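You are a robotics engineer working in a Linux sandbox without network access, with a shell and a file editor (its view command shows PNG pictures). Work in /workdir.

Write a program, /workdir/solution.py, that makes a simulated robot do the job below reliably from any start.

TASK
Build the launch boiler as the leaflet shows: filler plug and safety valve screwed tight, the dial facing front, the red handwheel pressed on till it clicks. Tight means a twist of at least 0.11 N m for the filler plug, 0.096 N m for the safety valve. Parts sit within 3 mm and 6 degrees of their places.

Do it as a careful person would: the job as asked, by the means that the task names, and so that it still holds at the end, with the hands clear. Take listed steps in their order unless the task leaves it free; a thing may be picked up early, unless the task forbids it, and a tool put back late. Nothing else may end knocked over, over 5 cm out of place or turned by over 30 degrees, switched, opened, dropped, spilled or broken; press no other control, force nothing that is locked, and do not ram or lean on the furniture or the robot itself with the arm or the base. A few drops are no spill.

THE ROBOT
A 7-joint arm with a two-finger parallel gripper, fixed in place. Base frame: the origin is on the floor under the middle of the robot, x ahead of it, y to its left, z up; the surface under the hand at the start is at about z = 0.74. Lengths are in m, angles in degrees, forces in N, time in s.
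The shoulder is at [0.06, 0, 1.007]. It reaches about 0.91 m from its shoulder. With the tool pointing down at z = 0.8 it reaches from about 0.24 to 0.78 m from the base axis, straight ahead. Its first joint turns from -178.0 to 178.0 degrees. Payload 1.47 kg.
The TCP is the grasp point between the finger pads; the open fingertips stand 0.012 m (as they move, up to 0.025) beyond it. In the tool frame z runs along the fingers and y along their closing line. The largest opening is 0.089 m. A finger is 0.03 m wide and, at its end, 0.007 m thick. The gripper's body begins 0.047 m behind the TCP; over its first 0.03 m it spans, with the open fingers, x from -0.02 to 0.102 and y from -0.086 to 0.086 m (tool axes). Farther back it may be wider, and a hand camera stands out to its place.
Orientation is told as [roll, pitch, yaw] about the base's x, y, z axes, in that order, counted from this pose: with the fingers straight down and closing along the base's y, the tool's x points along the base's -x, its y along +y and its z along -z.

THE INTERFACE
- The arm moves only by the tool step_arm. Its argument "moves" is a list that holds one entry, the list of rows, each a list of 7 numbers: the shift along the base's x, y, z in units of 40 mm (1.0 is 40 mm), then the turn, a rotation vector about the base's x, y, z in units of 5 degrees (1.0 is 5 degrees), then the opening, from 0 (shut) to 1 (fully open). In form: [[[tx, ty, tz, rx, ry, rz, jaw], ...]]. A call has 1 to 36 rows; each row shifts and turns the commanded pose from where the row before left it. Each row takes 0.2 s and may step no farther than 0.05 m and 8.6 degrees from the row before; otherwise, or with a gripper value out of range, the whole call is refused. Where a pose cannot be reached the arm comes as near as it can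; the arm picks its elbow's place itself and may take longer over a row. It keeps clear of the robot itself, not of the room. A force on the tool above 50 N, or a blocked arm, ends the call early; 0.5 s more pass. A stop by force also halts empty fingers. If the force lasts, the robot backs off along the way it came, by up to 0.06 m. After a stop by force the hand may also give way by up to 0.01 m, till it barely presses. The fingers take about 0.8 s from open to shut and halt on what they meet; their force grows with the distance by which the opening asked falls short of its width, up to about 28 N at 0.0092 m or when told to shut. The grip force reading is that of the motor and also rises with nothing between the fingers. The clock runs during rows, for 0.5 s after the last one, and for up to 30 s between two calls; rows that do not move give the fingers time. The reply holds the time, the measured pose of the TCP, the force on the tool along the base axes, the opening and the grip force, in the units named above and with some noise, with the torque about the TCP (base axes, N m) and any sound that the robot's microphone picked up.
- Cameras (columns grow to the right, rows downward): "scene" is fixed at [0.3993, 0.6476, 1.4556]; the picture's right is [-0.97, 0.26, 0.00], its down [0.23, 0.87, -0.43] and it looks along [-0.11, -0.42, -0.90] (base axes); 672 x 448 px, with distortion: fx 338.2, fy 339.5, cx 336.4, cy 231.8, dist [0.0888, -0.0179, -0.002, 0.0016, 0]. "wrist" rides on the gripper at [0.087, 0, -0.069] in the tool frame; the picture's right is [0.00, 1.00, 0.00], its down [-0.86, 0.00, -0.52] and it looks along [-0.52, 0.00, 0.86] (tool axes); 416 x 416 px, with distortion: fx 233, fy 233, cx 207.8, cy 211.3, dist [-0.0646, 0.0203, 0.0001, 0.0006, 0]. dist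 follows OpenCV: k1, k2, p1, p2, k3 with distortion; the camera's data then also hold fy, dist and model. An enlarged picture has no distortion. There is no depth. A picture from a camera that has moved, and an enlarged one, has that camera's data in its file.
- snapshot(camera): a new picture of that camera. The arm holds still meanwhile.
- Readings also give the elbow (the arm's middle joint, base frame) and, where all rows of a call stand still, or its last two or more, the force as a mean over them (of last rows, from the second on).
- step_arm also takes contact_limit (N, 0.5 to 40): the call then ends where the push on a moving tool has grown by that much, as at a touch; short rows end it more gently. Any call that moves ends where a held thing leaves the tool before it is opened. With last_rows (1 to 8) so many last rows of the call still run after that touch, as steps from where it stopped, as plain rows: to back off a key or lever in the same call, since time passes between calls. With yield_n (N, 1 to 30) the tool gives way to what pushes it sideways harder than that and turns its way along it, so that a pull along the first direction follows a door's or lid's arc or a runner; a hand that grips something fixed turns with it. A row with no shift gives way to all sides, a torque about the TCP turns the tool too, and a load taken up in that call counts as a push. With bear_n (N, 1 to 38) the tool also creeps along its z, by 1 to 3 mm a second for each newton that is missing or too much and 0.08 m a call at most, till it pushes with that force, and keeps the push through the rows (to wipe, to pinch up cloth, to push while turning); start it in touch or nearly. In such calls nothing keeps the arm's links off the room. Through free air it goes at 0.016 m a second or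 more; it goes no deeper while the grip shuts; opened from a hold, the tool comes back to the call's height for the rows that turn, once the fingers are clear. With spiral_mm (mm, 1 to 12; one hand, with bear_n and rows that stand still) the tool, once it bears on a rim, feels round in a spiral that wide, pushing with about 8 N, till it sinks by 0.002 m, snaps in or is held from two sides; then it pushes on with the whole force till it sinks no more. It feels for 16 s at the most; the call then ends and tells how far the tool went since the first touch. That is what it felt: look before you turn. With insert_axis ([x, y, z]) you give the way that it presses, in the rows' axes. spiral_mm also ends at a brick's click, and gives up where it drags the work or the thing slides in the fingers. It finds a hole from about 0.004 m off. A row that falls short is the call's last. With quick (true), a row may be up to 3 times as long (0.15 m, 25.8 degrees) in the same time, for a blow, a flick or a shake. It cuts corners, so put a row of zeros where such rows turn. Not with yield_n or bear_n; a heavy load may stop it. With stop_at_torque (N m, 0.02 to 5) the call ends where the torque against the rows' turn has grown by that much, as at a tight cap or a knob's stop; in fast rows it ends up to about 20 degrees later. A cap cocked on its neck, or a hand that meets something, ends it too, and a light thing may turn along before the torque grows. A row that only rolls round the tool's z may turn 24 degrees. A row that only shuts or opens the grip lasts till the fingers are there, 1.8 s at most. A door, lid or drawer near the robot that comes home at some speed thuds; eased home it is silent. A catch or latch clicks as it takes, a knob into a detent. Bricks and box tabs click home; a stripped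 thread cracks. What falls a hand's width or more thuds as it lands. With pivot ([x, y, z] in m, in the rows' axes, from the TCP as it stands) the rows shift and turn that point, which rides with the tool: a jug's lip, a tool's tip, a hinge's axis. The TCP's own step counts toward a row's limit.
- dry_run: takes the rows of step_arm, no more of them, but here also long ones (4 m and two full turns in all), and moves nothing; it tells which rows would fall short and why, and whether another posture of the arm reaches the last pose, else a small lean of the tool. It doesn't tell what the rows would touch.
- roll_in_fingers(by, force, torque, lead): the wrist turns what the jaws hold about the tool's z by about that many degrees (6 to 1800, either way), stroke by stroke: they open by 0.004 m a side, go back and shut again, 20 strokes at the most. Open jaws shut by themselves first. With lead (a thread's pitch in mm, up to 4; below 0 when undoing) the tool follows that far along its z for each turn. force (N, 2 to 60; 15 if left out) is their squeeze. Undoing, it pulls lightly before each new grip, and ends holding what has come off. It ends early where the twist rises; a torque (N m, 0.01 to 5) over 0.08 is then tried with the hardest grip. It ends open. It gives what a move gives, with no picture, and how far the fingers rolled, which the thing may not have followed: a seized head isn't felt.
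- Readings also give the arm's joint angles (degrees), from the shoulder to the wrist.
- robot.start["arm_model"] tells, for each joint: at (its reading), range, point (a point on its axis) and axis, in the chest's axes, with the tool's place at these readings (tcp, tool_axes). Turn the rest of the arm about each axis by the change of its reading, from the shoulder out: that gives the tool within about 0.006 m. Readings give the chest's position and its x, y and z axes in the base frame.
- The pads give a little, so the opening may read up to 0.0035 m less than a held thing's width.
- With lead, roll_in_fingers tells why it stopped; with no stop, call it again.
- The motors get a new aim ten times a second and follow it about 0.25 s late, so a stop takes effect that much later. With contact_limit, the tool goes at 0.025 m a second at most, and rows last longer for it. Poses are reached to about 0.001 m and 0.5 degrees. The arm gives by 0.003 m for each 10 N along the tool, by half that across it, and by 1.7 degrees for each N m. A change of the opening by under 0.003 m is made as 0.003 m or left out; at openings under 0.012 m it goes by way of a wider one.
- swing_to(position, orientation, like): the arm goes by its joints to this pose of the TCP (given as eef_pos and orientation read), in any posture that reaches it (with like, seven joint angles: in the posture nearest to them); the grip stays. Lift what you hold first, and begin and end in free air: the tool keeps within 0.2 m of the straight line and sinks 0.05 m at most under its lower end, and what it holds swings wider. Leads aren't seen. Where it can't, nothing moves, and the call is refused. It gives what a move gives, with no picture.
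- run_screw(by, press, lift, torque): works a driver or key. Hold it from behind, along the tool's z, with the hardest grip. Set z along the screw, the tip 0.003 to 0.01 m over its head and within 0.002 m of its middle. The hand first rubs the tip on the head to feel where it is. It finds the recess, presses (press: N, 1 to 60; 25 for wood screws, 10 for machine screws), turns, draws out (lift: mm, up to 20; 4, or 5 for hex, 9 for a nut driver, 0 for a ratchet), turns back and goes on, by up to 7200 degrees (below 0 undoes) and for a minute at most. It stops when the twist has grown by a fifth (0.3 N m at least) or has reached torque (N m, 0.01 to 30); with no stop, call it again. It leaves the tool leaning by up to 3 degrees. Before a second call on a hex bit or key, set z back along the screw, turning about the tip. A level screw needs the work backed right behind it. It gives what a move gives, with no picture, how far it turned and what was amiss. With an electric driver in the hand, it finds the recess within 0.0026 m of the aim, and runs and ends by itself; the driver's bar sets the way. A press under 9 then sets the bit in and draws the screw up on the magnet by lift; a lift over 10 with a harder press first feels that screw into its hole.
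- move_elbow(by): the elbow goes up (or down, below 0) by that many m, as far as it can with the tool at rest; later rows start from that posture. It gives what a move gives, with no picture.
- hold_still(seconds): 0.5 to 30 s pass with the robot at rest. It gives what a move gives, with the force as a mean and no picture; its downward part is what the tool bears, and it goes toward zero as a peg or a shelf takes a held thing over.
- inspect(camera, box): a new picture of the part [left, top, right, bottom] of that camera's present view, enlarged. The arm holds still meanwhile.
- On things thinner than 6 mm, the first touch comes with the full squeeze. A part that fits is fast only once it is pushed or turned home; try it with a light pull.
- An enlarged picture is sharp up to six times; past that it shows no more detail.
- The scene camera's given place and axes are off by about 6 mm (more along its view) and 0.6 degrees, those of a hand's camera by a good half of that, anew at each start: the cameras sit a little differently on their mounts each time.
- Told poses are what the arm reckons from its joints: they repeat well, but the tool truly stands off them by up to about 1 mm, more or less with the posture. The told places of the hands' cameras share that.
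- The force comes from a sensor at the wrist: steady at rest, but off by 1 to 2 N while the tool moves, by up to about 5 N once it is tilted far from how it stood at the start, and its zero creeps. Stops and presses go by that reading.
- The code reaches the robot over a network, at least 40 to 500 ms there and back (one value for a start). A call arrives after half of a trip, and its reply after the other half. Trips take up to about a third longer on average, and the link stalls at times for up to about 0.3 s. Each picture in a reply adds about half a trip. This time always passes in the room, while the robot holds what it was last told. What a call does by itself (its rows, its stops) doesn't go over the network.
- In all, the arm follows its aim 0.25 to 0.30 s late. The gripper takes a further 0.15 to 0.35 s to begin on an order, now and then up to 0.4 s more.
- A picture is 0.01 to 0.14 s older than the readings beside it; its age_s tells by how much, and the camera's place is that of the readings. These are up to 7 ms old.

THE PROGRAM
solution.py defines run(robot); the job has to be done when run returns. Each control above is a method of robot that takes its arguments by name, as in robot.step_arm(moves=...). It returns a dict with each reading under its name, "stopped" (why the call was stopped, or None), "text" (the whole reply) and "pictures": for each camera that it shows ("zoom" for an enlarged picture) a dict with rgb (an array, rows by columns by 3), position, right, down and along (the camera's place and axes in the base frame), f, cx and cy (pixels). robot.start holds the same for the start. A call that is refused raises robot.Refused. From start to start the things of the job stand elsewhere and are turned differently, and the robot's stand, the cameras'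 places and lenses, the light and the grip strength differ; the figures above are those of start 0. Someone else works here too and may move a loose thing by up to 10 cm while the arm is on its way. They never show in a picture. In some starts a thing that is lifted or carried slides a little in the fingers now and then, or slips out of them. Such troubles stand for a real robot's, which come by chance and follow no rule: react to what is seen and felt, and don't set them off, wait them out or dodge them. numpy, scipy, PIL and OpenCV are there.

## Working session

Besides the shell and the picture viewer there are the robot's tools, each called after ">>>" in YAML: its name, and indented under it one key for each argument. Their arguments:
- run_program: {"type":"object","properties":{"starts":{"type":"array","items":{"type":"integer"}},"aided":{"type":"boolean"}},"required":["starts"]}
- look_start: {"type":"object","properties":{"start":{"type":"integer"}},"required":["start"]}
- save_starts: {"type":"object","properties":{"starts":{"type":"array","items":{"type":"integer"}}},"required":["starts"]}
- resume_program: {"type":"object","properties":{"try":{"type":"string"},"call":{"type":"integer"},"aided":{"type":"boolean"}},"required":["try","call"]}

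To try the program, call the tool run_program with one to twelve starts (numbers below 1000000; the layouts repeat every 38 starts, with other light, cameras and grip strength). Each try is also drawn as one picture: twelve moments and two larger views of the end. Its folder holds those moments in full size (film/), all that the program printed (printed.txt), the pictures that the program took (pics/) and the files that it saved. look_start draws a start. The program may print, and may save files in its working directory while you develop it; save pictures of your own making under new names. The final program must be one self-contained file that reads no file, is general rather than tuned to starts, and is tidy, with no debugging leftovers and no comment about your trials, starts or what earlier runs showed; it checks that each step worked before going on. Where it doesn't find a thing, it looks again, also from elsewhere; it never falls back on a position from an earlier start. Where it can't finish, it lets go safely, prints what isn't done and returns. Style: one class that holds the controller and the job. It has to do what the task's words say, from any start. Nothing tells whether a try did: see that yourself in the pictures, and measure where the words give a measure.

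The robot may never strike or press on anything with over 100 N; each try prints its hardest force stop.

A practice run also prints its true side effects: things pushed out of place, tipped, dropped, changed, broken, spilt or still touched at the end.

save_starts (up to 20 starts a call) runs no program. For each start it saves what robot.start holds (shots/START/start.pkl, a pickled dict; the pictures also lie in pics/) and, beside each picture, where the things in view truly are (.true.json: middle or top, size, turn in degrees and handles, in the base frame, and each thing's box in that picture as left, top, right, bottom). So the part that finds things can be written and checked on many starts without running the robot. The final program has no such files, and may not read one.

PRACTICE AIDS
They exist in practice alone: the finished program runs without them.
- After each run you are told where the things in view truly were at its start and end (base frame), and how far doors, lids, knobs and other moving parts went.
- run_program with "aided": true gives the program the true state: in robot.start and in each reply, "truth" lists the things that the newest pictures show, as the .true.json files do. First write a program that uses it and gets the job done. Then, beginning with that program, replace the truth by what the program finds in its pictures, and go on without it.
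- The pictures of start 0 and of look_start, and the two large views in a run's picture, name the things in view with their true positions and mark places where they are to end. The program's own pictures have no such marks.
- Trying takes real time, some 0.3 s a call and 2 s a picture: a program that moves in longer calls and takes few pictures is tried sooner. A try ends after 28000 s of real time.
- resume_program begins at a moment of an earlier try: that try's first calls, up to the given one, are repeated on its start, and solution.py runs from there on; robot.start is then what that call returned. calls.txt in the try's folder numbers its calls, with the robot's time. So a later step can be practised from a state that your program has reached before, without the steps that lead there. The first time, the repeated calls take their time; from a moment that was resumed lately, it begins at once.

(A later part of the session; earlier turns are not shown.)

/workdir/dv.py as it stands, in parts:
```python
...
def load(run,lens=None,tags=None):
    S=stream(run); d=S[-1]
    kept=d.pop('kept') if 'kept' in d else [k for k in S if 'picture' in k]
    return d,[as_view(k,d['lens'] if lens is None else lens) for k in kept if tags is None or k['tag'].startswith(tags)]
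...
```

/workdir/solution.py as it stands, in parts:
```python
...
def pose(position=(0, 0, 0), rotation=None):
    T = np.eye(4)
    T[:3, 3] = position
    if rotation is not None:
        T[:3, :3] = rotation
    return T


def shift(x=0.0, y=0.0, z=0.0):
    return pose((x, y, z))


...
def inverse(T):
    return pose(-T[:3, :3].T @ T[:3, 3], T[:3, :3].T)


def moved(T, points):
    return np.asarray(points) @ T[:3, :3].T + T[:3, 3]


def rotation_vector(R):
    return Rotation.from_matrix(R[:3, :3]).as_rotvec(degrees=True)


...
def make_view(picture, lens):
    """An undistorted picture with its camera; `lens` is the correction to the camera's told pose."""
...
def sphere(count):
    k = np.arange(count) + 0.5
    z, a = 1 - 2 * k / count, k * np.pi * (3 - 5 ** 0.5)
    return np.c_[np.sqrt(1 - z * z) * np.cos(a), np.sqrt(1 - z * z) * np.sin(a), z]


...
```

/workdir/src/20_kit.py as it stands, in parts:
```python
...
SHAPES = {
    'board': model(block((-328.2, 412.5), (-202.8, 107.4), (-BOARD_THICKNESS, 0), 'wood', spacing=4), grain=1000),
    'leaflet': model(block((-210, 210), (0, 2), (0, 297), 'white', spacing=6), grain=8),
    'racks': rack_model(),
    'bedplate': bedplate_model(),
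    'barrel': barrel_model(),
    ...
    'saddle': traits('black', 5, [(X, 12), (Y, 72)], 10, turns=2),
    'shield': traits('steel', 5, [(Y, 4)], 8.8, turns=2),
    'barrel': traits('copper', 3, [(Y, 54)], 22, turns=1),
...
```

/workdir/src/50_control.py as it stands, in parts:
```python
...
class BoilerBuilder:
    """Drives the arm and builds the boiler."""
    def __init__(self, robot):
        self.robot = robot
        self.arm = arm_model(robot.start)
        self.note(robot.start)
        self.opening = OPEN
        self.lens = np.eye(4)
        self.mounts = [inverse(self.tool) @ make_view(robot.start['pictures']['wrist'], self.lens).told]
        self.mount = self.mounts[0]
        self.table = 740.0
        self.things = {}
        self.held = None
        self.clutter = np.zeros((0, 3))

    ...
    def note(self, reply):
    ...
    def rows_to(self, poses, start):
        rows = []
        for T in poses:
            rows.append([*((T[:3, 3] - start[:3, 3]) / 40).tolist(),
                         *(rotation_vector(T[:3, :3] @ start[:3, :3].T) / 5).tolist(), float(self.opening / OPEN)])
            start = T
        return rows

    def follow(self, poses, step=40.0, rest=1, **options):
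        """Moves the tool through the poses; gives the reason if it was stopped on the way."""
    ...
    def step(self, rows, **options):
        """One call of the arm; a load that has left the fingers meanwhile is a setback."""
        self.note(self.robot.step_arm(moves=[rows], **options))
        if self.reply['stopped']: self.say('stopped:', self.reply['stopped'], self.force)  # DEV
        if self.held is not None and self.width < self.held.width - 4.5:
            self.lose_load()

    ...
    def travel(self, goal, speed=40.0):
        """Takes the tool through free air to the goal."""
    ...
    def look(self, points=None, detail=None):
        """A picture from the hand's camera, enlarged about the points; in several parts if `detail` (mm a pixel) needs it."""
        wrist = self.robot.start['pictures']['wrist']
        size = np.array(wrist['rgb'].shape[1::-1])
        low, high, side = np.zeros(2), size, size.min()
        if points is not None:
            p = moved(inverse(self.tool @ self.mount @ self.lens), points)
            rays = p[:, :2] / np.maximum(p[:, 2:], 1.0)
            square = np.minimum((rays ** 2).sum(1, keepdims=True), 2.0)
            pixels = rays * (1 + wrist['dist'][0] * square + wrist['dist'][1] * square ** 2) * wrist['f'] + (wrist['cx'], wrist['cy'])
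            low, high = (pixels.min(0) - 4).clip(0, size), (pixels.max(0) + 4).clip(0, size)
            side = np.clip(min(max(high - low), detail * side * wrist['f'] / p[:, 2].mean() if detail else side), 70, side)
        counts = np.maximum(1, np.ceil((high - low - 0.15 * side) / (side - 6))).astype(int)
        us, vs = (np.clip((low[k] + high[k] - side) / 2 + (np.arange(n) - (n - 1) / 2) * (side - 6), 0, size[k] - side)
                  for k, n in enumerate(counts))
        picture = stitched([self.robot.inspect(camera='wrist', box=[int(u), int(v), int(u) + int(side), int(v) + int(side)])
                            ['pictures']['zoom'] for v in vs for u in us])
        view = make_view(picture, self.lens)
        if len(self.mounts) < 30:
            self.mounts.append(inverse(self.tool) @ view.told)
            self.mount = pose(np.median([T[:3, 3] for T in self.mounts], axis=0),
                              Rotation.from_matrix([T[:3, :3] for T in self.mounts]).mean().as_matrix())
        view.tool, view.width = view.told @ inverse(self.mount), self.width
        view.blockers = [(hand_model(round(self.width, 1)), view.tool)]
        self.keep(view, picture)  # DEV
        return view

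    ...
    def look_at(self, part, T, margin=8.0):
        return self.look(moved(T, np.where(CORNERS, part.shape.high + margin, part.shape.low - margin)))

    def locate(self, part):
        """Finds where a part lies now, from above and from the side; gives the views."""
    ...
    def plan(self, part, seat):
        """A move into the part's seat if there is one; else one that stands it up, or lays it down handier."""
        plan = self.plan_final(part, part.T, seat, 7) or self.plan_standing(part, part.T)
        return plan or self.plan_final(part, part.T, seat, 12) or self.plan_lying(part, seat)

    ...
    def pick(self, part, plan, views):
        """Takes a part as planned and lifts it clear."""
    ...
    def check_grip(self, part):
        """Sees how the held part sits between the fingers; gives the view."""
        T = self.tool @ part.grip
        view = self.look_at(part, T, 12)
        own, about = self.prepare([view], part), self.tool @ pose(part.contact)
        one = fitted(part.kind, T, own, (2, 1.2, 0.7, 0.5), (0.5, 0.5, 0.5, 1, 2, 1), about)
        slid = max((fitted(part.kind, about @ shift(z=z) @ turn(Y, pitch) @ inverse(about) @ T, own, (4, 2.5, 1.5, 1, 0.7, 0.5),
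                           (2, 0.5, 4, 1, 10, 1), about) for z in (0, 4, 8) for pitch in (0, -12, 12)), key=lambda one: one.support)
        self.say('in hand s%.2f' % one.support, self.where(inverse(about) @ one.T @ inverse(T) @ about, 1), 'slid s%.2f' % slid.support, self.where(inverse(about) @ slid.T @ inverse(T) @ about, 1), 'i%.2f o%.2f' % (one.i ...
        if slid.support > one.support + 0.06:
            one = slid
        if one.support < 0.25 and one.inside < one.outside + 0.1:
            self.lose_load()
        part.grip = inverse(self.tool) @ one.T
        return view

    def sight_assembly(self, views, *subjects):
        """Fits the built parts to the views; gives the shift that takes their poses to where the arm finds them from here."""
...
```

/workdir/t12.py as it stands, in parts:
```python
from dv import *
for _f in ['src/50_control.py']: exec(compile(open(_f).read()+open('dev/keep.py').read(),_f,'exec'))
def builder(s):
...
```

```bash
cd /workdir; python - <<'E'
s=open('src/50_control.py').read()
s=s.replace("        self.mounts = [inverse(self.tool) @ make_view(robot.start['pictures']['wrist'], self.lens).told]","        self.camera = robot.start['pictures']['wrist']\n        self.mounts = [inverse(self.tool) @ make_view(self.camera, self.lens).told]")
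s=s.replace("        wrist = self.robot.start['pictures']['wrist']\n","        wrist = self.camera\n")
s=s.replace('''        view.tool, view.width = view.told @ inverse(self.mount), self.width
''','''        self.tool = view.tool = view.told @ inverse(self.mount)
        view.width = self.width
''')
s=s.replace('''        T = self.tool @ part.grip
        view = self.look_at(part, T, 12)
''','''        view = self.look_at(part, self.tool @ part.grip, 12)
        T = self.tool @ part.grip
''')
open('src/50_control.py','w').write(s)
s=open('src/20_kit.py').read()
s=s.replace("8.8, turns=2)","8.8, turns=2, ends=2)")
open('src/20_kit.py','w').write(s)
E
cat > dev/resume.py <<'E'

class Counted:
    def __init__(self, robot): self._r = robot; self.calls = 0; self.start = robot.start; self.Refused = robot.Refused
    def __getattr__(self, name):
        f = getattr(self._r, name)
        def call(**k):
            self.calls += 1
            return f(**k)
        return call


def resumed(robot, run, after):
    import pickle
    np.set_printoptions(precision=2, suppress=True, linewidth=200)
    f = open('/workdir/runs/%s/log.pkl' % run, 'rb')
    while 1:
        c = pickle.load(f)
        if c.get('checkpoint') == after: break
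    b = BoilerBuilder.__new__(BoilerBuilder); vars(b).update(c['state']); b.robot = Counted(robot); b.robot.calls = c['call']
    b.things = {n: SimpleNamespace(shape=SHAPES[t['kind']], **t) for n, t in b.things.items()}
    if not hasattr(b, 'camera'): b.camera = pickle.load(open('/workdir/shots/%d/start.pkl' % int(run.split('start')[1]), 'rb'))['pictures']['wrist']
    b.kept = -1
    b.note(b.robot.hold_still(seconds=0.5))
    return b
E
cat > dev/x1.py <<'E'

def run(robot):
    import time; t0=time.time()
    b = resumed(robot, '015_start23', 'wick 2')
    part = b.things['saddle 1']; host = b.things['bedplate']; seat = shift(62.3)
    views = b.locate(part); plan = b.plan(part, host.T @ seat); b.pick(part, plan, views)
    tool = plan.goal @ inverse(part.grip); up = shift(z=22) @ tool
    b.travel(up, 25)
    def err(t, ref): print(t, 'err', (b.tool - ref)[:3, 3], rotation_vector(b.tool @ inverse(ref)), 'F', b.force, b.reply.get('mean force'), b.reply['time'], b.reply['stopped'] and b.reply['stopped'][:60])
    err('arrive', up)
    for k in range(3):
        aim = b.aim; b.note(robot.hold_still(seconds=0.5)); b.aim = aim; err('still', up)
    print(sorted(b.reply))
    views = [b.check_grip(part), b.look((host.T @ seat)[:3, 3] + 130 * sphere(20) * (1, 1, 0.3))]
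    D = b.sight_assembly(views, host); goal = pose(moved(D, plan.goal[:3, 3]), plan.goal[:3, :3]); tool = goal @ inverse(part.grip)
    side = host.T[:3, 0]; print('side', side)
    for mode, off in (('plain', 0), ('plain', 1.3), ('bear', 1.3), ('yield', 1.3), ('yield', -1.3), ('loop', 1.3), ('loop', -1.3)):
        print('--', mode, off)
        ref = pose(side * off) @ tool
        b.follow([shift(z=12.5) @ ref], step=3, rest=3); err('above', shift(z=12.5) @ ref); base = np.array(b.reply['mean force'])
        if mode == 'plain':
            for z in (10, 8.5, 7, 5.5, 4, 2, 0, -1.5):
                b.follow([shift(z=z) @ ref], step=1, rest=3); err('z%.1f' % z, tool)
        elif mode == 'bear':
            b.step(b.rows_to([b.aim] * 10, b.aim), bear_n=5, insert_axis=[0, 0, -1]); err('bear', tool)
        elif mode == 'yield':
            b.step(b.rows_to([b.aim] * 15, b.aim), bear_n=5, yield_n=1, insert_axis=[0, 0, -1]); err('yield', tool)
        else:
            for k in range(14):
                F = np.array(b.reply['mean force']) - base
                d = np.r_[np.clip(F[:2] / 4, -0.6, 0.6), -np.clip((5 - F[2]) / 2.5, -1, 2)]
                b.follow([pose(d) @ b.aim], step=1, rest=3); err('loop', tool)
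                if b.tool[2, 3] - tool[2, 3] < 1.5 and b.reply['mean force'][2] - base[2] > 3: break
        b.follow([shift(z=12.5 - (b.tool[2, 3] - tool[2, 3])) @ b.tool], step=3)
    print(time.time()-t0)
E
cat src/*.py dev/keep.py dev/resume.py dev/x1.py > solution.py
```

```text
(no output)
```

>>> resume_program:
  try: "015_start23"
  call: 172

```text
start 23: the program ran to its end; ended at 557 s after 74 calls; force stops 0; side effects: lb saddle0 is still touched; picture: runs/016_start23/film.png
truly, at the start (base frame, m): spirit burner middle [0.124, 0.389, 0.764], turned 127.0 degrees; ceramic wick middle [0.153, 0.607, 0.76], turned -15.0 degrees; black boiler saddle middle [0.289, 0.536, 0.781], turned -45.0 degrees; pierced side shield middle [0.127, 0.495, 0.777], turned -45.0 degrees; ceramic wick middle [0.264, 0.651, 0.76], turned -155.0 degrees; black boiler saddle middle [0.247, 0.577, 0.781], turned -45.0 degrees; pierced side shield middle [0.164, 0.532, 0.777], turned -45.0 degrees; copper boiler barrel middle [0.3, 0.261, 0.793], turned -45.0 degrees; brass steam dome middle [0.508, -0.023, 0.773], turned 156.0 degrees; pressure dial middle [0.568, 0.168, 0.778], turned -45.0 degrees; black funnel middle [0.503, 0.409, 0.792], turned -126.0 degrees; copper funnel top middle [0.443, 0.196, 0.762], turned -107.0 degrees; oil separator middle [0.203, 0.627, 0.783], turned -45.0 degrees; black separator top middle [0.607, 0.293, 0.765], turned 125.0 degrees; copper exhaust bend middle [0.465, 0.069, 0.777], turned -45.0 degrees; filler plug middle [0.523, 0.212, 0.765], turned -45.0 degrees
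truly, at the end (base frame, m): spirit burner middle [0.372, 0.396, 0.776], turned -45.0 degrees; ceramic wick middle [0.355, 0.413, 0.79], turned -160.0 degrees; black boiler saddle middle [0.416, 0.352, 0.805], turned -45.0 degrees; pierced side shield middle [0.127, 0.495, 0.777], turned -45.0 degrees; ceramic wick middle [0.389, 0.379, 0.79], turned -35.0 degrees; black boiler saddle middle [0.248, 0.577, 0.781], turned -45.0 degrees; pierced side shield middle [0.164, 0.532, 0.777], turned -45.0 degrees; copper boiler barrel middle [0.3, 0.261, 0.793], turned -45.0 degrees; brass steam dome middle [0.509, -0.023, 0.773], turned 156.0 degrees; black funnel middle [0.503, 0.41, 0.792], turned -126.0 degrees; copper funnel top middle [0.444, 0.196, 0.762], turned -107.0 degrees; oil separator middle [0.203, 0.627, 0.783], turned -45.0 degrees; black separator top middle [0.607, 0.293, 0.765], turned 125.0 degrees; copper exhaust bend middle [0.465, 0.069, 0.777], turned -45.0 degrees; filler plug middle [0.523, 0.212, 0.765], turned -45.0 degrees; safety valve middle [0.474, 0.163, 0.77], turned -45.0 degrees
bove err [ 0.84 -0.46 -0.99] [-0.1  -0.2  -0.14] F [ 0.5  0.7 -2.5] [0.71, 0.46, -2.32] 495.3 None
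bear err [ 2.36 -0.68  9.41] [-0.1  -0.2  -0.14] F [0.6 0.5 3.1] [0.09, -0.04, 1.99] 498.3 None
-- yield 1.3
above err [-0.16  0.14 -1.69] [ 0.33  0.08 -0.14] F [ 0.7  0.7 -2.6] [0.63, 0.61, -2.43] 501.6 None
yield err [ 0.36 -0.58 -0.39] [0.61 0.5  0.46] F [1.7 1.5 2.2] [0.21, 0.97, 0.05] 505.6 None
-- yield -1.3
above err [-0.53 -0.21 -1.88] [-0.03  0.29 -0.34] F [ 1.   0.6 -2.5] [0.81, 0.59, -2.45] 509.8 None
yield err [-1.74  1.12  9.51] [-0.59  0.15 -0.34] F [1.3 1.1 1.3] [1.09, 0.91, 2.17] 513.8 None
-- loop 1.3
above err [ 0.24 -0.16 -1.19] [-0.1   0.36  0.16] F [ 0.6  0.8 -2.3] [0.65, 0.68, -2.34] 517.1 None
loop err [ 1.06 -0.98  9.01] [-0.1   0.36  0.26] F [ 0.4  0.9 -2. ] [0.53, 0.82, -2.06] 519.1 None
loop err [ 0.86 -0.08  8.41] [0.12 0.43 0.26] F [-0.6  2.2  0.7] [-0.5, 1.71, 0.35] 521.1 None
loop err [ 0.86 -0.08  8.41] [0.12 0.43 0.26] F [-0.8  2.8  0.8] [-0.72, 2.69, 0.89] 523.0 None
loop err [0.66 0.12 8.11] [0.11 0.29 0.26] F [-0.9  1.5  2.7] [-0.94, 1.5, 2.7] 524.7 None
loop err [ 0.26 -0.38  5.11] [-0.03  0.43  0.26] F [ 0.7  1.9 -2.8] [0.34, 1.85, -1.1] 526.5 None
loop err [ 0.26 -0.28  4.41] [-0.1   0.36  0.26] F [ 0.4  1.  -2.1] [0.4, 1.11, -2.08] 528.5 None
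loop err [ 0.26 -0.18  2.31] [-0.1   0.36  0.16] F [ 0.5  0.7 -2.2] [0.74, 0.81, -2.14] 530.5 None
loop err [ 0.26 -0.08  0.61] [-0.1   0.36  0.16] F [ 0.4  0.7 -2.3] [0.48, 0.65, -2.33] 532.4 None
loop err [ 0.66  0.12 -0.39] [-0.03  0.29  0.16] F [0.9 1.  0.6] [0.61, 0.75, 0.29] 534.4 None
loop err [ 0.66  0.02 -0.39] [-0.03  0.29  0.16] F [0.1 0.  3.2] [0.11, 0.1, 3.17] 536.2 None
-- loop -1.3
above err [ 0.67 -0.61 -1.28] [-0.1   0.36  0.16] F [ 0.4  0.5 -2.6] [0.48, 0.67, -2.42] 540.2 None
loop err [-0.04  0.42  9.41] [-0.1   0.36  0.16] F [ 0.5  0.5 -2.2] [0.59, 0.63, -2.28] 542.2 None
loop err [-0.04  0.42  7.41] [-0.17  0.29  0.26] F [ 1.2  0.  -2.4] [0.98, 0.31, -2.03] 544.3 None
loop err [0.26 0.62 5.91] [-0.17  0.29  0.26] F [ 1.4  0.3 -2.1] [1.49, -0.11, -1.88] 546.3 None
loop err [0.06 0.22 3.81] [-0.1   0.36  0.26] F [ 0.7  0.5 -2.2] [0.79, 0.4, -2.09] 548.2 None
loop err [0.16 0.32 1.91] [-0.1   0.36  0.16] F [ 0.5  0.6 -2.1] [0.6, 0.52, -2.09] 550.2 None
loop err [0.56 0.52 0.31] [-0.1   0.36  0.16] F [ 0.6  0.6 -2.1] [0.47, 0.54, -2.19] 552.2 None
loop err [ 0.36  0.32 -0.19] [-0.03  0.29  0.16] F [-0.3 -0.1  2. ] [-0.54, -0.38, 1.47] 554.2 None
126.03433084487915
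```

```bash
cd /workdir && ls && wc -l src/*.py dev/*.py && cat mk.sh lg.sh && cat src/10_geometry.py src/20_kit.py
```

```text
col.pkl
det_0.pkl
det_10.pkl
det_17.pkl
det_2.pkl
det_20.pkl
det_27.pkl
det_3.pkl
det_32.pkl
det_35.pkl
det_4.pkl
det_5.pkl
det_7.pkl
dev
dv.py
lab.pkl
lens007.pkl
lens009.pkl
lg.sh
m1.py
m10.py
m11.py
m2.py
m3.py
m4.py
m5.py
m6.py
m7.py
m8.py
m9.py
mk.sh
mont.py
obs.pkl
pics
runs
shots
solution.py
src
start0
t1.py
t10.py
t11.py
t12.py
t13.py
t2.py
t3.py
t4.py
t5.py
t6.py
t7.py
t8.py
t9.py
tab.py
tab2.py
v
   193 src/10_geometry.py
   173 src/20_kit.py
   161 src/25_robot.py
   194 src/30_vision.py
    73 src/35_finding.py
   234 src/37_search.py
   720 src/50_control.py
    93 dev/base.py
    21 dev/e1.py
    41 dev/e2.py
    29 dev/e3.py
    26 dev/e4.py
    27 dev/keep.py
    24 dev/resume.py
    19 dev/run_all.py
    17 dev/run_close.py
     9 dev/run_survey.py
    35 dev/x1.py
  2089 total
cat src/*.py dev/keep.py ${1:-dev/run_all.py} > solution.py; python -m pyflakes solution.py 2>/dev/null | head; python -c "import ast;ast.parse(open('solution.py').read())"
grep -v -E '^(eef_pos|orientation|joint|elbow|chest|width|grasp_force|wrist_force|stopped in)' runs/$1/printed.txt | sed 's/; the commanded pose.*got//; s/; the commanded pose is now the measured one//; s/stopped: stopped in//; s/the force on the tool changed by as much as was asked/contact/' | cut -c1-170
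"""Builds the launch boiler of the leaflet.

Every part has a small solid model. Poses are found by fitting the models' edges to pictures
of the hand camera, grips are chosen by testing the hand against the models, and each part is
looked at before it is taken, while it is held and after it is set in.
Lengths are in mm and angles in degrees; poses are 4 x 4 matrices.
"""
from functools import lru_cache
from types import SimpleNamespace

import cv2
import numpy as np
from scipy.spatial import cKDTree
from scipy.spatial.transform import Rotation
from scipy.special import expit

X, Y, Z = np.eye(3)
CORNERS = np.array(list(np.ndindex(2, 2, 2)), bool)


# ------------------------------------------------------------------ poses

def unit(v):
    v = np.asarray(v, float)
    return v / np.maximum(np.linalg.norm(v, axis=-1, keepdims=True), 1e-12)


def pose(position=(0, 0, 0), rotation=None):
    T = np.eye(4)
    T[:3, 3] = position
    if rotation is not None:
        T[:3, :3] = rotation
    return T


def shift(x=0.0, y=0.0, z=0.0):
    return pose((x, y, z))


def turn(axis, degrees):
    return pose(rotation=cv2.Rodrigues(unit(axis) * np.radians(degrees))[0])


def inverse(T):
    return pose(-T[:3, :3].T @ T[:3, 3], T[:3, :3].T)


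def moved(T, points):
    return np.asarray(points) @ T[:3, :3].T + T[:3, 3]


def rotation_vector(R):
    return Rotation.from_matrix(R[:3, :3]).as_rotvec(degrees=True)


def angle_between(a, b):
    return float(np.degrees(np.arccos(np.clip(unit(a) @ unit(b), -1, 1))))


def heading(v):
    return float(np.degrees(np.arctan2(v[1], v[0])))


def swing(a, b):
    """The shortest turn that takes direction a to direction b."""
    axis = np.cross(a, b)
    if np.linalg.norm(axis) < 1e-9:
        axis = np.cross(a, X if abs(unit(a)[0]) < 0.9 else Y)
    return turn(axis, angle_between(a, b))


def nudged(T, step):
    """T after a small shift (mm) and turn (radians) along its own axes."""
    return T @ pose(step[:3], cv2.Rodrigues(np.array(step[3:6], float))[0])


# ------------------------------------------------------------------ solids

def lathe(profile, paint, frame=np.eye(4), smooth=()):
    """A solid of revolution; the profile's (radius, height) points run from the bottom outward and up."""
    profile = np.array(profile, float)
    around = np.linspace(0, 2 * np.pi, 17)
    rings = np.stack([np.outer(profile[:, 0], np.cos(around)), np.outer(profile[:, 0], np.sin(around)),
                      np.outer(profile[:, 1], np.ones(17))], -1)
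    faces = np.stack([rings[:-1, :-1], rings[:-1, 1:], rings[1:, 1:], rings[1:, :-1]], 2).reshape(-1, 4, 3)
    points, tangents = [np.zeros((0, 3))], [np.zeros((0, 3))]
    for index, (radius, height) in enumerate(profile):
        if radius > 0 and index not in smooth:
            a = np.linspace(0, 2 * np.pi, max(12, int(radius * 3.5)), endpoint=False)
            points.append(np.c_[radius * np.cos(a), radius * np.sin(a), 0 * a + height])
            tangents.append(np.c_[-np.sin(a), np.cos(a), 0 * a])
    flanks = [np.zeros((0, 4))]
    for a, b in zip(profile[:-1], profile[1:]):
        if b[1] > a[1]:
            count = max(1, round(np.linalg.norm(b - a) / 1.8))
            share = (np.arange(count)[:, None] + 0.5) / count
            flanks.append(np.c_[a + share * (b - a), np.tile(unit(b - a), (count, 1))])
    return SimpleNamespace(faces=moved(frame, faces), points=moved(frame, np.vstack(points)), paint=paint,
                           tangents=np.vstack(tangents) @ frame[:3, :3].T, flanks=np.vstack(flanks), frame=frame)


def prism(outline, low, high, paint, frame=np.eye(4), smooth=(), fan=None, spacing=1.8):
    """An anticlockwise outline drawn out along z; all of the outline is in sight of the point `fan`."""
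    outline = np.array(outline, float)
    fan = outline.mean(0) if fan is None else fan
    faces, lines = [], []
    for index, (a, b) in enumerate(zip(outline, np.roll(outline, -1, 0))):
        a0, b0, a1, b1 = [*a, low], [*b, low], [*a, high], [*b, high]
        faces.append([a0, b0, b1, a1])
        lines += [(a0, b0), (a1, b1)] + ([] if index in smooth else [(a0, a1)])
        if len(outline) > 4:
            faces += [[a1, b1, [*fan, high], [*fan, high]], [b0, a0, [*fan, low], [*fan, low]]]
    if len(outline) == 4:
        faces += [[[*p, high] for p in outline], [[*p, low] for p in outline[::-1]]]
    points, tangents = [], []
    for a, b in np.array(lines, float):
        count = max(1, round(np.linalg.norm(b - a) / spacing))
        points.append(a + (np.arange(count)[:, None] + 0.5) / count * (b - a))
        tangents.append(np.tile(unit(b - a), (count, 1)))
    return SimpleNamespace(faces=moved(frame, np.array(faces, float)), points=moved(frame, np.vstack(points)),
                           tangents=np.vstack(tangents) @ frame[:3, :3].T, flanks=(), paint=paint)


def block(xs, ys, zs, paint, spacing=1.8):
    (x0, x1), (y0, y1), (z0, z1) = sorted(xs), sorted(ys), sorted(zs)
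    return prism([(x0, y0), (x1, y0), (x1, y1), (x0, y1)], z0, z1, paint, spacing=spacing)


def rod(a, b, radius, paint):
    a, b = np.array(a, float), np.array(b, float)
    length = np.linalg.norm(b - a)
    return lathe([(radius, 0), (radius, length)], paint, pose(a) @ swing(Z, b - a), smooth=(0, 1))


def hexagon(flats, low, high, paint, frame=np.eye(4)):
    a = np.radians(np.arange(0, 360, 60))
    return prism(np.c_[np.cos(a), np.sin(a)] * flats / 3 ** 0.5, low, high, paint, frame)


def model(*solids, grain=2.5):
    """Solids joined to a thing: faces, sharp edges, round flanks and points spread over its skin."""
    faces = np.vstack([s.faces for s in solids])
    normals = unit(np.cross(faces[:, 2] - faces[:, 0], faces[:, 3] - faces[:, 1]))
    paints = np.concatenate([[s.paint] * len(s.faces) for s in solids])
    skin, owner = [], []
    for index, (a, b, c, d) in enumerate(faces):
        spans = np.linalg.norm([b - a + c - d, d - a + c - b], axis=1) / 2
        u, v = (((np.arange(n) + 0.5) / n) for n in np.maximum(1, np.round(spans / grain)).astype(int))
        u, v = u[:, None, None], v[None, :, None]
        skin.append(((a + u * (b - a)) * (1 - v) + (d + u * (c - d)) * v).reshape(-1, 3))
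        owner += [index] * len(skin[-1])
    skin, points = np.vstack(skin), np.vstack([s.points for s in solids])
    low, high = faces.reshape(-1, 3).min(0), faces.reshape(-1, 3).max(0)
    return SimpleNamespace(faces=faces, normals=normals, paints=paints, points=points, rounds=[s for s in solids if len(s.flanks)],
                           tangents=np.vstack([s.tangents for s in solids]), skin=skin, skin_normals=normals[owner],
                           skin_paints=paints[owner], cloud=np.vstack([skin, points]), low=low, high=high,
                           middle=(low + high) / 2, reach=float(np.linalg.norm(faces - (low + high) / 2, axis=2).max()))


def hidden(shape, eye, points, slack=0.8):
    """Which of the points the shape hides from the eye; both are in the shape's frame."""
    depth = np.einsum('ij,ij->i', shape.normals, shape.faces[:, 0] - eye)
    front = depth < 0
    corners = shape.faces[front] - eye
    walls = np.cross(np.roll(corners, -1, 1), corners).astype(np.float32)
    length = np.linalg.norm(points - eye, axis=1)
    rays = ((points - eye) / length[:, None]).astype(np.float32).T
    hit = (shape.normals[front] / depth[front, None]).astype(np.float32) @ rays > 1 / (length - slack).astype(np.float32)
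    for k in range(4):
        hit &= walls[:, k] @ rays >= 0
    return hit.any(0)


def visible_edges(shape, eye, most=600):
    """Points and tangents of the shape's edges and outlines that are in sight of the eye."""
    points, tangents = [shape.points], [shape.tangents]
    for solid in shape.rounds:
        e = moved(inverse(solid.frame), eye)
        r, z, dr, dz = solid.flanks.T
        cosine = (r - dr / dz * (z - e[2])) / max(np.hypot(e[0], e[1]), 1e-6)
        seen = abs(cosine) < 1
        for side in (1, -1):
            a = np.arctan2(e[1], e[0]) + side * np.arccos(cosine[seen])
            points.append(moved(solid.frame, np.c_[r[seen] * np.cos(a), r[seen] * np.sin(a), z[seen]]))
            tangents.append(np.c_[dr[seen] * np.cos(a), dr[seen] * np.sin(a), dz[seen]] @ solid.frame[:3, :3].T)
    points, tangents = np.vstack(points), np.vstack(tangents)
    if len(points) > 2 * most:
        some = np.linspace(0, len(points) - 1, 2 * most).astype(int)
        points, tangents = points[some], tangents[some]
    seen = ~hidden(shape, eye, points)
    return points[seen], tangents[seen]


# ------------------------------------------------------------------ the kit

def wall(a, b, side, height):
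    """A socket's wall from a to b, 3 mm thick to the given side, with a lead-in on its inner face."""
    a, b = (np.array([*p, 0.0]) for p in ((a, b) if side > 0 else (b, a)))
    along = unit(b - a)
    return prism([(0, 0), (3, 0), (3, height), (1.3, height), (0, height - 1.8)], 0, np.linalg.norm(b - a), 'brass',
                 pose(a, np.c_[np.cross(Z, along), Z, along]), spacing=2.5)


def bedplate_model():
    solids = [SLAB, lathe([(21.9, 0), (21.9, 6.6), (19.7, 6.6), (18.4, 4.6), (18.4, 0)], 'brass', shift(156.6))]
    for s in (1, -1):
        solids.append(wall((s * 42.6, -18.5), (s * 42.6, 18.5), -s, 6))
        for u in (1, -1):
            solids += [wall((s * 62.3 + u * 6.4, -39.5), (s * 62.3 + u * 6.4, 39.5), -u, 10),
                       wall((s * 62.3 - 6.4, u * 36.5), (s * 62.3 + 6.4, u * 36.5), u, 10),
                       wall((s * 32.5, u * 15.5), (s * 42.6, u * 15.5), u * s, 6)]
            solids += [wall((s * 34.6, u * 31.2 + w * 2.3), (s * 50.7, u * 31.2 + w * 2.3), w * s, 8.8) for w in (1, -1)]
    return model(*solids, grain=4)


def barrel_model():
    lengthwise = turn(Y, 90)
    solids = [lathe([(0, -96), (23, -95), (27, -92), (27, 73)], 'copper', lengthwise, smooth=(1, 3)),
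              lathe([(27, 73), (27, 106), (22.5, 109.4), (0, 109.4)], 'black', lengthwise, smooth=(0,)),
              block((-90.4, -75.8), (-7.3, 7.3), (22, 36.1), 'brass'),
              lathe([(10, 24), (10, 36), (6, 36), (6, 27)], 'brass', shift(-43.2), smooth=(0,)),
              lathe([(8.4, 24), (8.4, 36), (4.4, 36), (4.4, 27)], 'brass', shift(3.1), smooth=(0,)),
              lathe([(16, 20), (16, 30), (9, 30), (9, 40.6), (7.5, 42.3), (0, 42.3)], 'brass', shift(46.3), smooth=(0,)),
              lathe([(15, 20), (15, 30), (0, 30)], 'black', shift(89.6), smooth=(0,)),
              lathe([(9, 30), (9, 42.7), (7.5, 44.4), (0, 44.4)], 'steel', shift(89.6)),
              lathe([(0, 0.3), (6.8, 0.3), (6.8, 17.3), (4.7, 17.3), (3.5, 15.8), (3.5, 9)], 'brass', shift(116.7))]
    for s in (1, -1):
        solids.append(lathe([(27, -2.5), (29.5, -1.4), (29.5, 1.4), (27, 2.5)], 'brass', shift(s * 72.5) @ lengthwise))
        solids += [block((s * 56, s * 68), (u * 25, u * 35), (-5.2, -0.2), 'brass') for u in (1, -1)]
    return model(*solids, grain=4)


def burner_model():
    collars = [lathe([(8, 16.5), (8, 24), (7.3, 24), (6.3, 23), (6.3, 17.5), (0, 17.5)], 'brass', shift(x)) for x in (-24, 24)]
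    return model(block((-42, 42), (-15, 15), (0, 16.5), 'brass'), *collars, lathe([(4.7, 16.5), (4.7, 20.5), (0, 20.5)], 'brass'))


def saddle_model():
    hollow = [(27 * np.sin(a), 63.2 - 27 * np.cos(a)) for a in np.linspace(1, -1, 9) * np.arccos(5.2 / 27)]
    return model(prism([(-36, 0), (36, 0), (36, 58), *hollow, (-36, 58)], -6, 6, 'black', turn(Z, 90) @ turn(X, 90),
                       smooth=range(4, 11), fan=(0, 2)))


def dial_model():
    case = shift(z=37) @ turn(X, 90)
    return model(lathe([(0, -6.1), (14.1, -6.1), (15, -5.2), (15, 5.2), (14.1, 6.1), (13.1, 6.1)], 'brass', case),
                 lathe([(13.1, 6.1), (0, 6.1)], 'white', case, smooth=(0,)),
                 lathe([(3, 13.5), (3, 23)], 'brass', smooth=(1,)), hexagon(11.6, 9.6, 13.5, 'brass'),
                 block((-4, 4), (-4, 4), (0, 9.6), 'brass'))


def bend_model():
    solids = []
    for s in (1, -1):
        corner = [(s * (10 + 10 * np.cos(a)), 0, 37 + 10 * np.sin(a)) for a in np.radians([0, 30, 60, 90])]
        path = [(s * 20, 0, 18), *corner, (0, 0, 47)]
        solids += [rod(a, b, 3, 'copper') for a, b in zip(path, path[1:])]
        solids += [hexagon(10, 9, 18, 'brass', shift(s * 20)), lathe([(0, 0), (3, 0), (3, 9)], 'copper', shift(s * 20))]
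    return model(*solids)


def rack_model():
    """The holders on the board, in the board's frame: on its top, under the middle of the bedplate's sockets."""
    solids = [lathe([(outer, 0), (outer, 9), (inner, 9), (inner, 2), (0, 2)], 'brown', shift(x, y))
              for x, y, outer, inner in ((236.9, -23.2, 12, 6), (236.9, -91.3, 11, 4.5),
                                         (277.3, -167, 10, 3.5), (317.3, -167, 10, 3.5))]
    for s in (1, -1):
        solids += [block((300.2 + s * 4.3, 300.2 + s * 12.3), (-35.6, -11), (0, 9), 'brown'),
                   block((296, 304.4), (-23.3 + s * 4.3, -23.3 + s * 12.3), (0, 9), 'brown')]
        solids += [block((x + s * 6.4, x + s * 11), (20, 60), (0, 8), 'brown') for x in (-158, -216.5)]
        for u in (1, -1):
            solids += [block((-243.2 + s * 35, -243.2 + s * 55), (y + u * 2.3, y + u * 6.5), (0, 9), 'brown') for y in (-51.5, -103)]
            solids += [block((31 + s * 56, 31 + s * 68), (-146 + u * 28, -146 + u * 36), (0, 28), 'brown'),
                       block((31 + s * 28, 31 + s * 44), (-146 + u * 27.5, -146 + u * 38), (0, 20), 'brown')]
    return model(*solids)


BOARD_THICKNESS = 12
SLAB = block((-102.3, 186.6), (-55, 55), (-12, 0), 'grey', spacing=4)
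# Until the table has been looked over, the arm stays clear of this cover over the parts and the leaflet.
UNSEEN = np.array([(x, y, max(95, 1.75 * (y - 110))) for x in range(-420, 480, 15) for y in range(-250, 270, 8)], float)
SHAPES = {
    'board': model(block((-328.2, 412.5), (-202.8, 107.4), (-BOARD_THICKNESS, 0), 'wood', spacing=4), grain=1000),
    'leaflet': model(block((-210, 210), (0, 2), (0, 297), 'white', spacing=6), grain=8),
    'racks': rack_model(),
    'bedplate': bedplate_model(),
    'barrel': barrel_model(),
    'burner': burner_model(),
    'saddle': saddle_model(),
    'dial': dial_model(),
    'bend': bend_model(),
    'shield': model(block((-50, 50), (-2, 2), (0, 50), 'steel')),
    'wick': model(lathe([(0, 0), (5, 0), (6, 1), (6, 15), (5, 16), (0, 16)], 'white'), grain=2),
    'plug': model(lathe([(0, 0), (5.5, 0), (5.5, 7), (9, 7), (9, 10), (11, 10), (11, 22), (0, 22)], 'brass')),
    'valve': model(lathe([(0, 0), (4, 0), (4, 7.4)], 'brass'), hexagon(15.2, 7.4, 19.1, 'brass'),
                   lathe([(5.9, 19.1), (5.9, 31.7), (3.7, 33.7), (1.4, 33.7)], 'brass'),
                   lathe([(1.4, 33.7), (1.4, 38.5), (2.5, 38.5), (2.5, 41), (0, 41)], 'steel'), grain=2),
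    'dome': model(lathe([(0, 14), (9.3, 14), (9.3, 1.4), (10.5, 0), (15, 0), (15, 19), (14.1, 24), (12.1, 27.8),
                         (9.3, 30.3), (6, 31.5), (6, 33), (3, 33)], 'brass', smooth=(5, 6, 7, 8)),
                  lathe([(3, 33), (3, 41.1), (2.2, 42), (0, 42)], 'steel')),
    'wheel': model(lathe([(11.3, 0), (14.3, 0), (15.8, 1.5), (15.8, 7.5), (14.3, 9), (11.3, 9), (11.3, 0)], 'red', smooth=(6,)),
                   lathe([(3.1, 0), (6.4, 0), (6.4, 9), (3.1, 9), (3.1, 0)], 'red', smooth=(4,))),
    'separator': model(lathe([(0, 0), (16.9, 0), (18, 1.1), (18, 62), (17, 62), (16, 60.9), (16, 3), (0, 3)], 'brass')),
    'separator top': model(lathe([(0, 0), (14.4, 0), (15.6, 1.2), (15.6, 7), (19, 7), (19, 11.9), (18, 13), (8, 13)], 'black'),
                           lathe([(8, 13), (8, 25.3), (7.4, 26), (4.8, 26), (3.5, 24.5), (3.5, 17), (0, 17)], 'brass', smooth=(0,))),
    'funnel': model(lathe([(9.2, 1.3), (10.5, 0), (14.8, 0), (14.8, 3.3), (11.2, 3.3), (11.2, 80), (10.4, 80), (9.2, 78.7),
                           (9.2, 1.3)], 'black', smooth=(8,))),
    'funnel top': model(lathe([(7.2, 0), (8.2, 0), (8.9, 0.7), (8.9, 7.3), (11.6, 7.3), (11.6, 9.6), (15, 13), (15, 21),
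                               (12.9, 21), (7.2, 12), (7.2, 0)], 'copper', smooth=(10,))),
}




def traits(paint, rivals, lands, entry, turns=24, ends=1):
    """What the job needs to know of a kind of part.

    rivals: how many patches of its paint are tried as its place; lands: the axes and widths across which it is held;
    entry: how deep it goes into its place; turns, ends: in how many turns about z, and with how many ends up, it fits."""
    flips = (np.eye(4), turn(X, 180))[:ends]
    return SimpleNamespace(paint=paint, rivals=rivals, lands=lands, entry=entry, round=turns > 2,
                           turns=[turn(Z, 360 * k / turns) for k in range(turns)], flips=flips)


KINDS = {
    'burner': traits('brass', 6, [(Y, 30), (X, 84)], 6, turns=2),
    'wick': traits('white', 8, [(Y, 12)], 6.5, ends=2),
    'saddle': traits('black', 5, [(X, 12), (Y, 72)], 10, turns=2),
    'shield': traits('steel', 5, [(Y, 4)], 8.8, turns=2, ends=2),
    'barrel': traits('copper', 3, [(Y, 54)], 22, turns=1),
    'plug': traits('brass', 16, [(Y, 22)], 7),
    'valve': traits('brass', 18, [(Y, 15.2), (Y, 11.8)], 7.4, turns=6),
    'dome': traits('brass', 12, [(Y, 30)], 12.3),
    'dial': traits('brass', 14, [(Y, 12.2), (X, 30)], 9.6, turns=1),
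    'wheel': traits('red', 2, [(Y, 31.6)], 9, ends=2),
    'separator': traits('brass', 7, [(Y, 36)], 6.6),
    'separator top': traits('black', 6, [(Y, 16), (Y, 38)], 7),
    'bend': traits('copper', 6, [(Y, 6), (X, 46)], 9, turns=2),
    'funnel': traits('black', 6, [(Y, 22.4)], 14.4),
    'funnel top': traits('copper', 5, [(Y, 30)], 7.3),
}
# The leaflet's steps in their order: each part, what it sits on, and where.
STEPS = [
    ('burner', 'bedplate', shift()),
    ('wick 1', 'burner', shift(-24, 0, 17.5)),
    ('wick 2', 'burner', shift(24, 0, 17.5)),
    ('saddle 1', 'bedplate', shift(62.3)),
    ('saddle 2', 'bedplate', shift(-62.3)),
    ('shield 1', 'bedplate', shift(0, 31.2)),
    ('shield 2', 'bedplate', shift(0, -31.2)),
    ('barrel', 'bedplate', shift(0, 0, 63.2)),
    ('plug', 'barrel', shift(-43.2, 0, 29)),
    ('valve', 'barrel', shift(3.1, 0, 28.6)),
    ('dome', 'barrel', shift(46.3, 0, 30)),
    ('dial', 'barrel', shift(-83.1, 0, 26.5)),
    ('wheel', 'dome', shift(0, 0, 33)),
    ('separator', 'bedplate', shift(156.6)),
    ('separator top', 'separator', shift(0, 0, 55)),
    ('bend', 'barrel', shift(136.65, 0, 8.5)),
    ('funnel', 'barrel', shift(89.6, 0, 30)),
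    ('funnel top', 'funnel', shift(0, 0, 72.7)),
]
TWISTS = {'plug': 0.11, 'valve': 0.096}
RACKED = {'saddle 1': shift(-158, 40), 'saddle 2': shift(-216.5, 40), 'shield 1': shift(-243.2, -51.5),
          'shield 2': shift(-243.2, -103), 'barrel': shift(31, -146, 33.2), 'bend': shift(297.3, -167, 2)}
LOOSE = [name.rstrip(' 12') for name, _, _ in STEPS if name not in RACKED]
```

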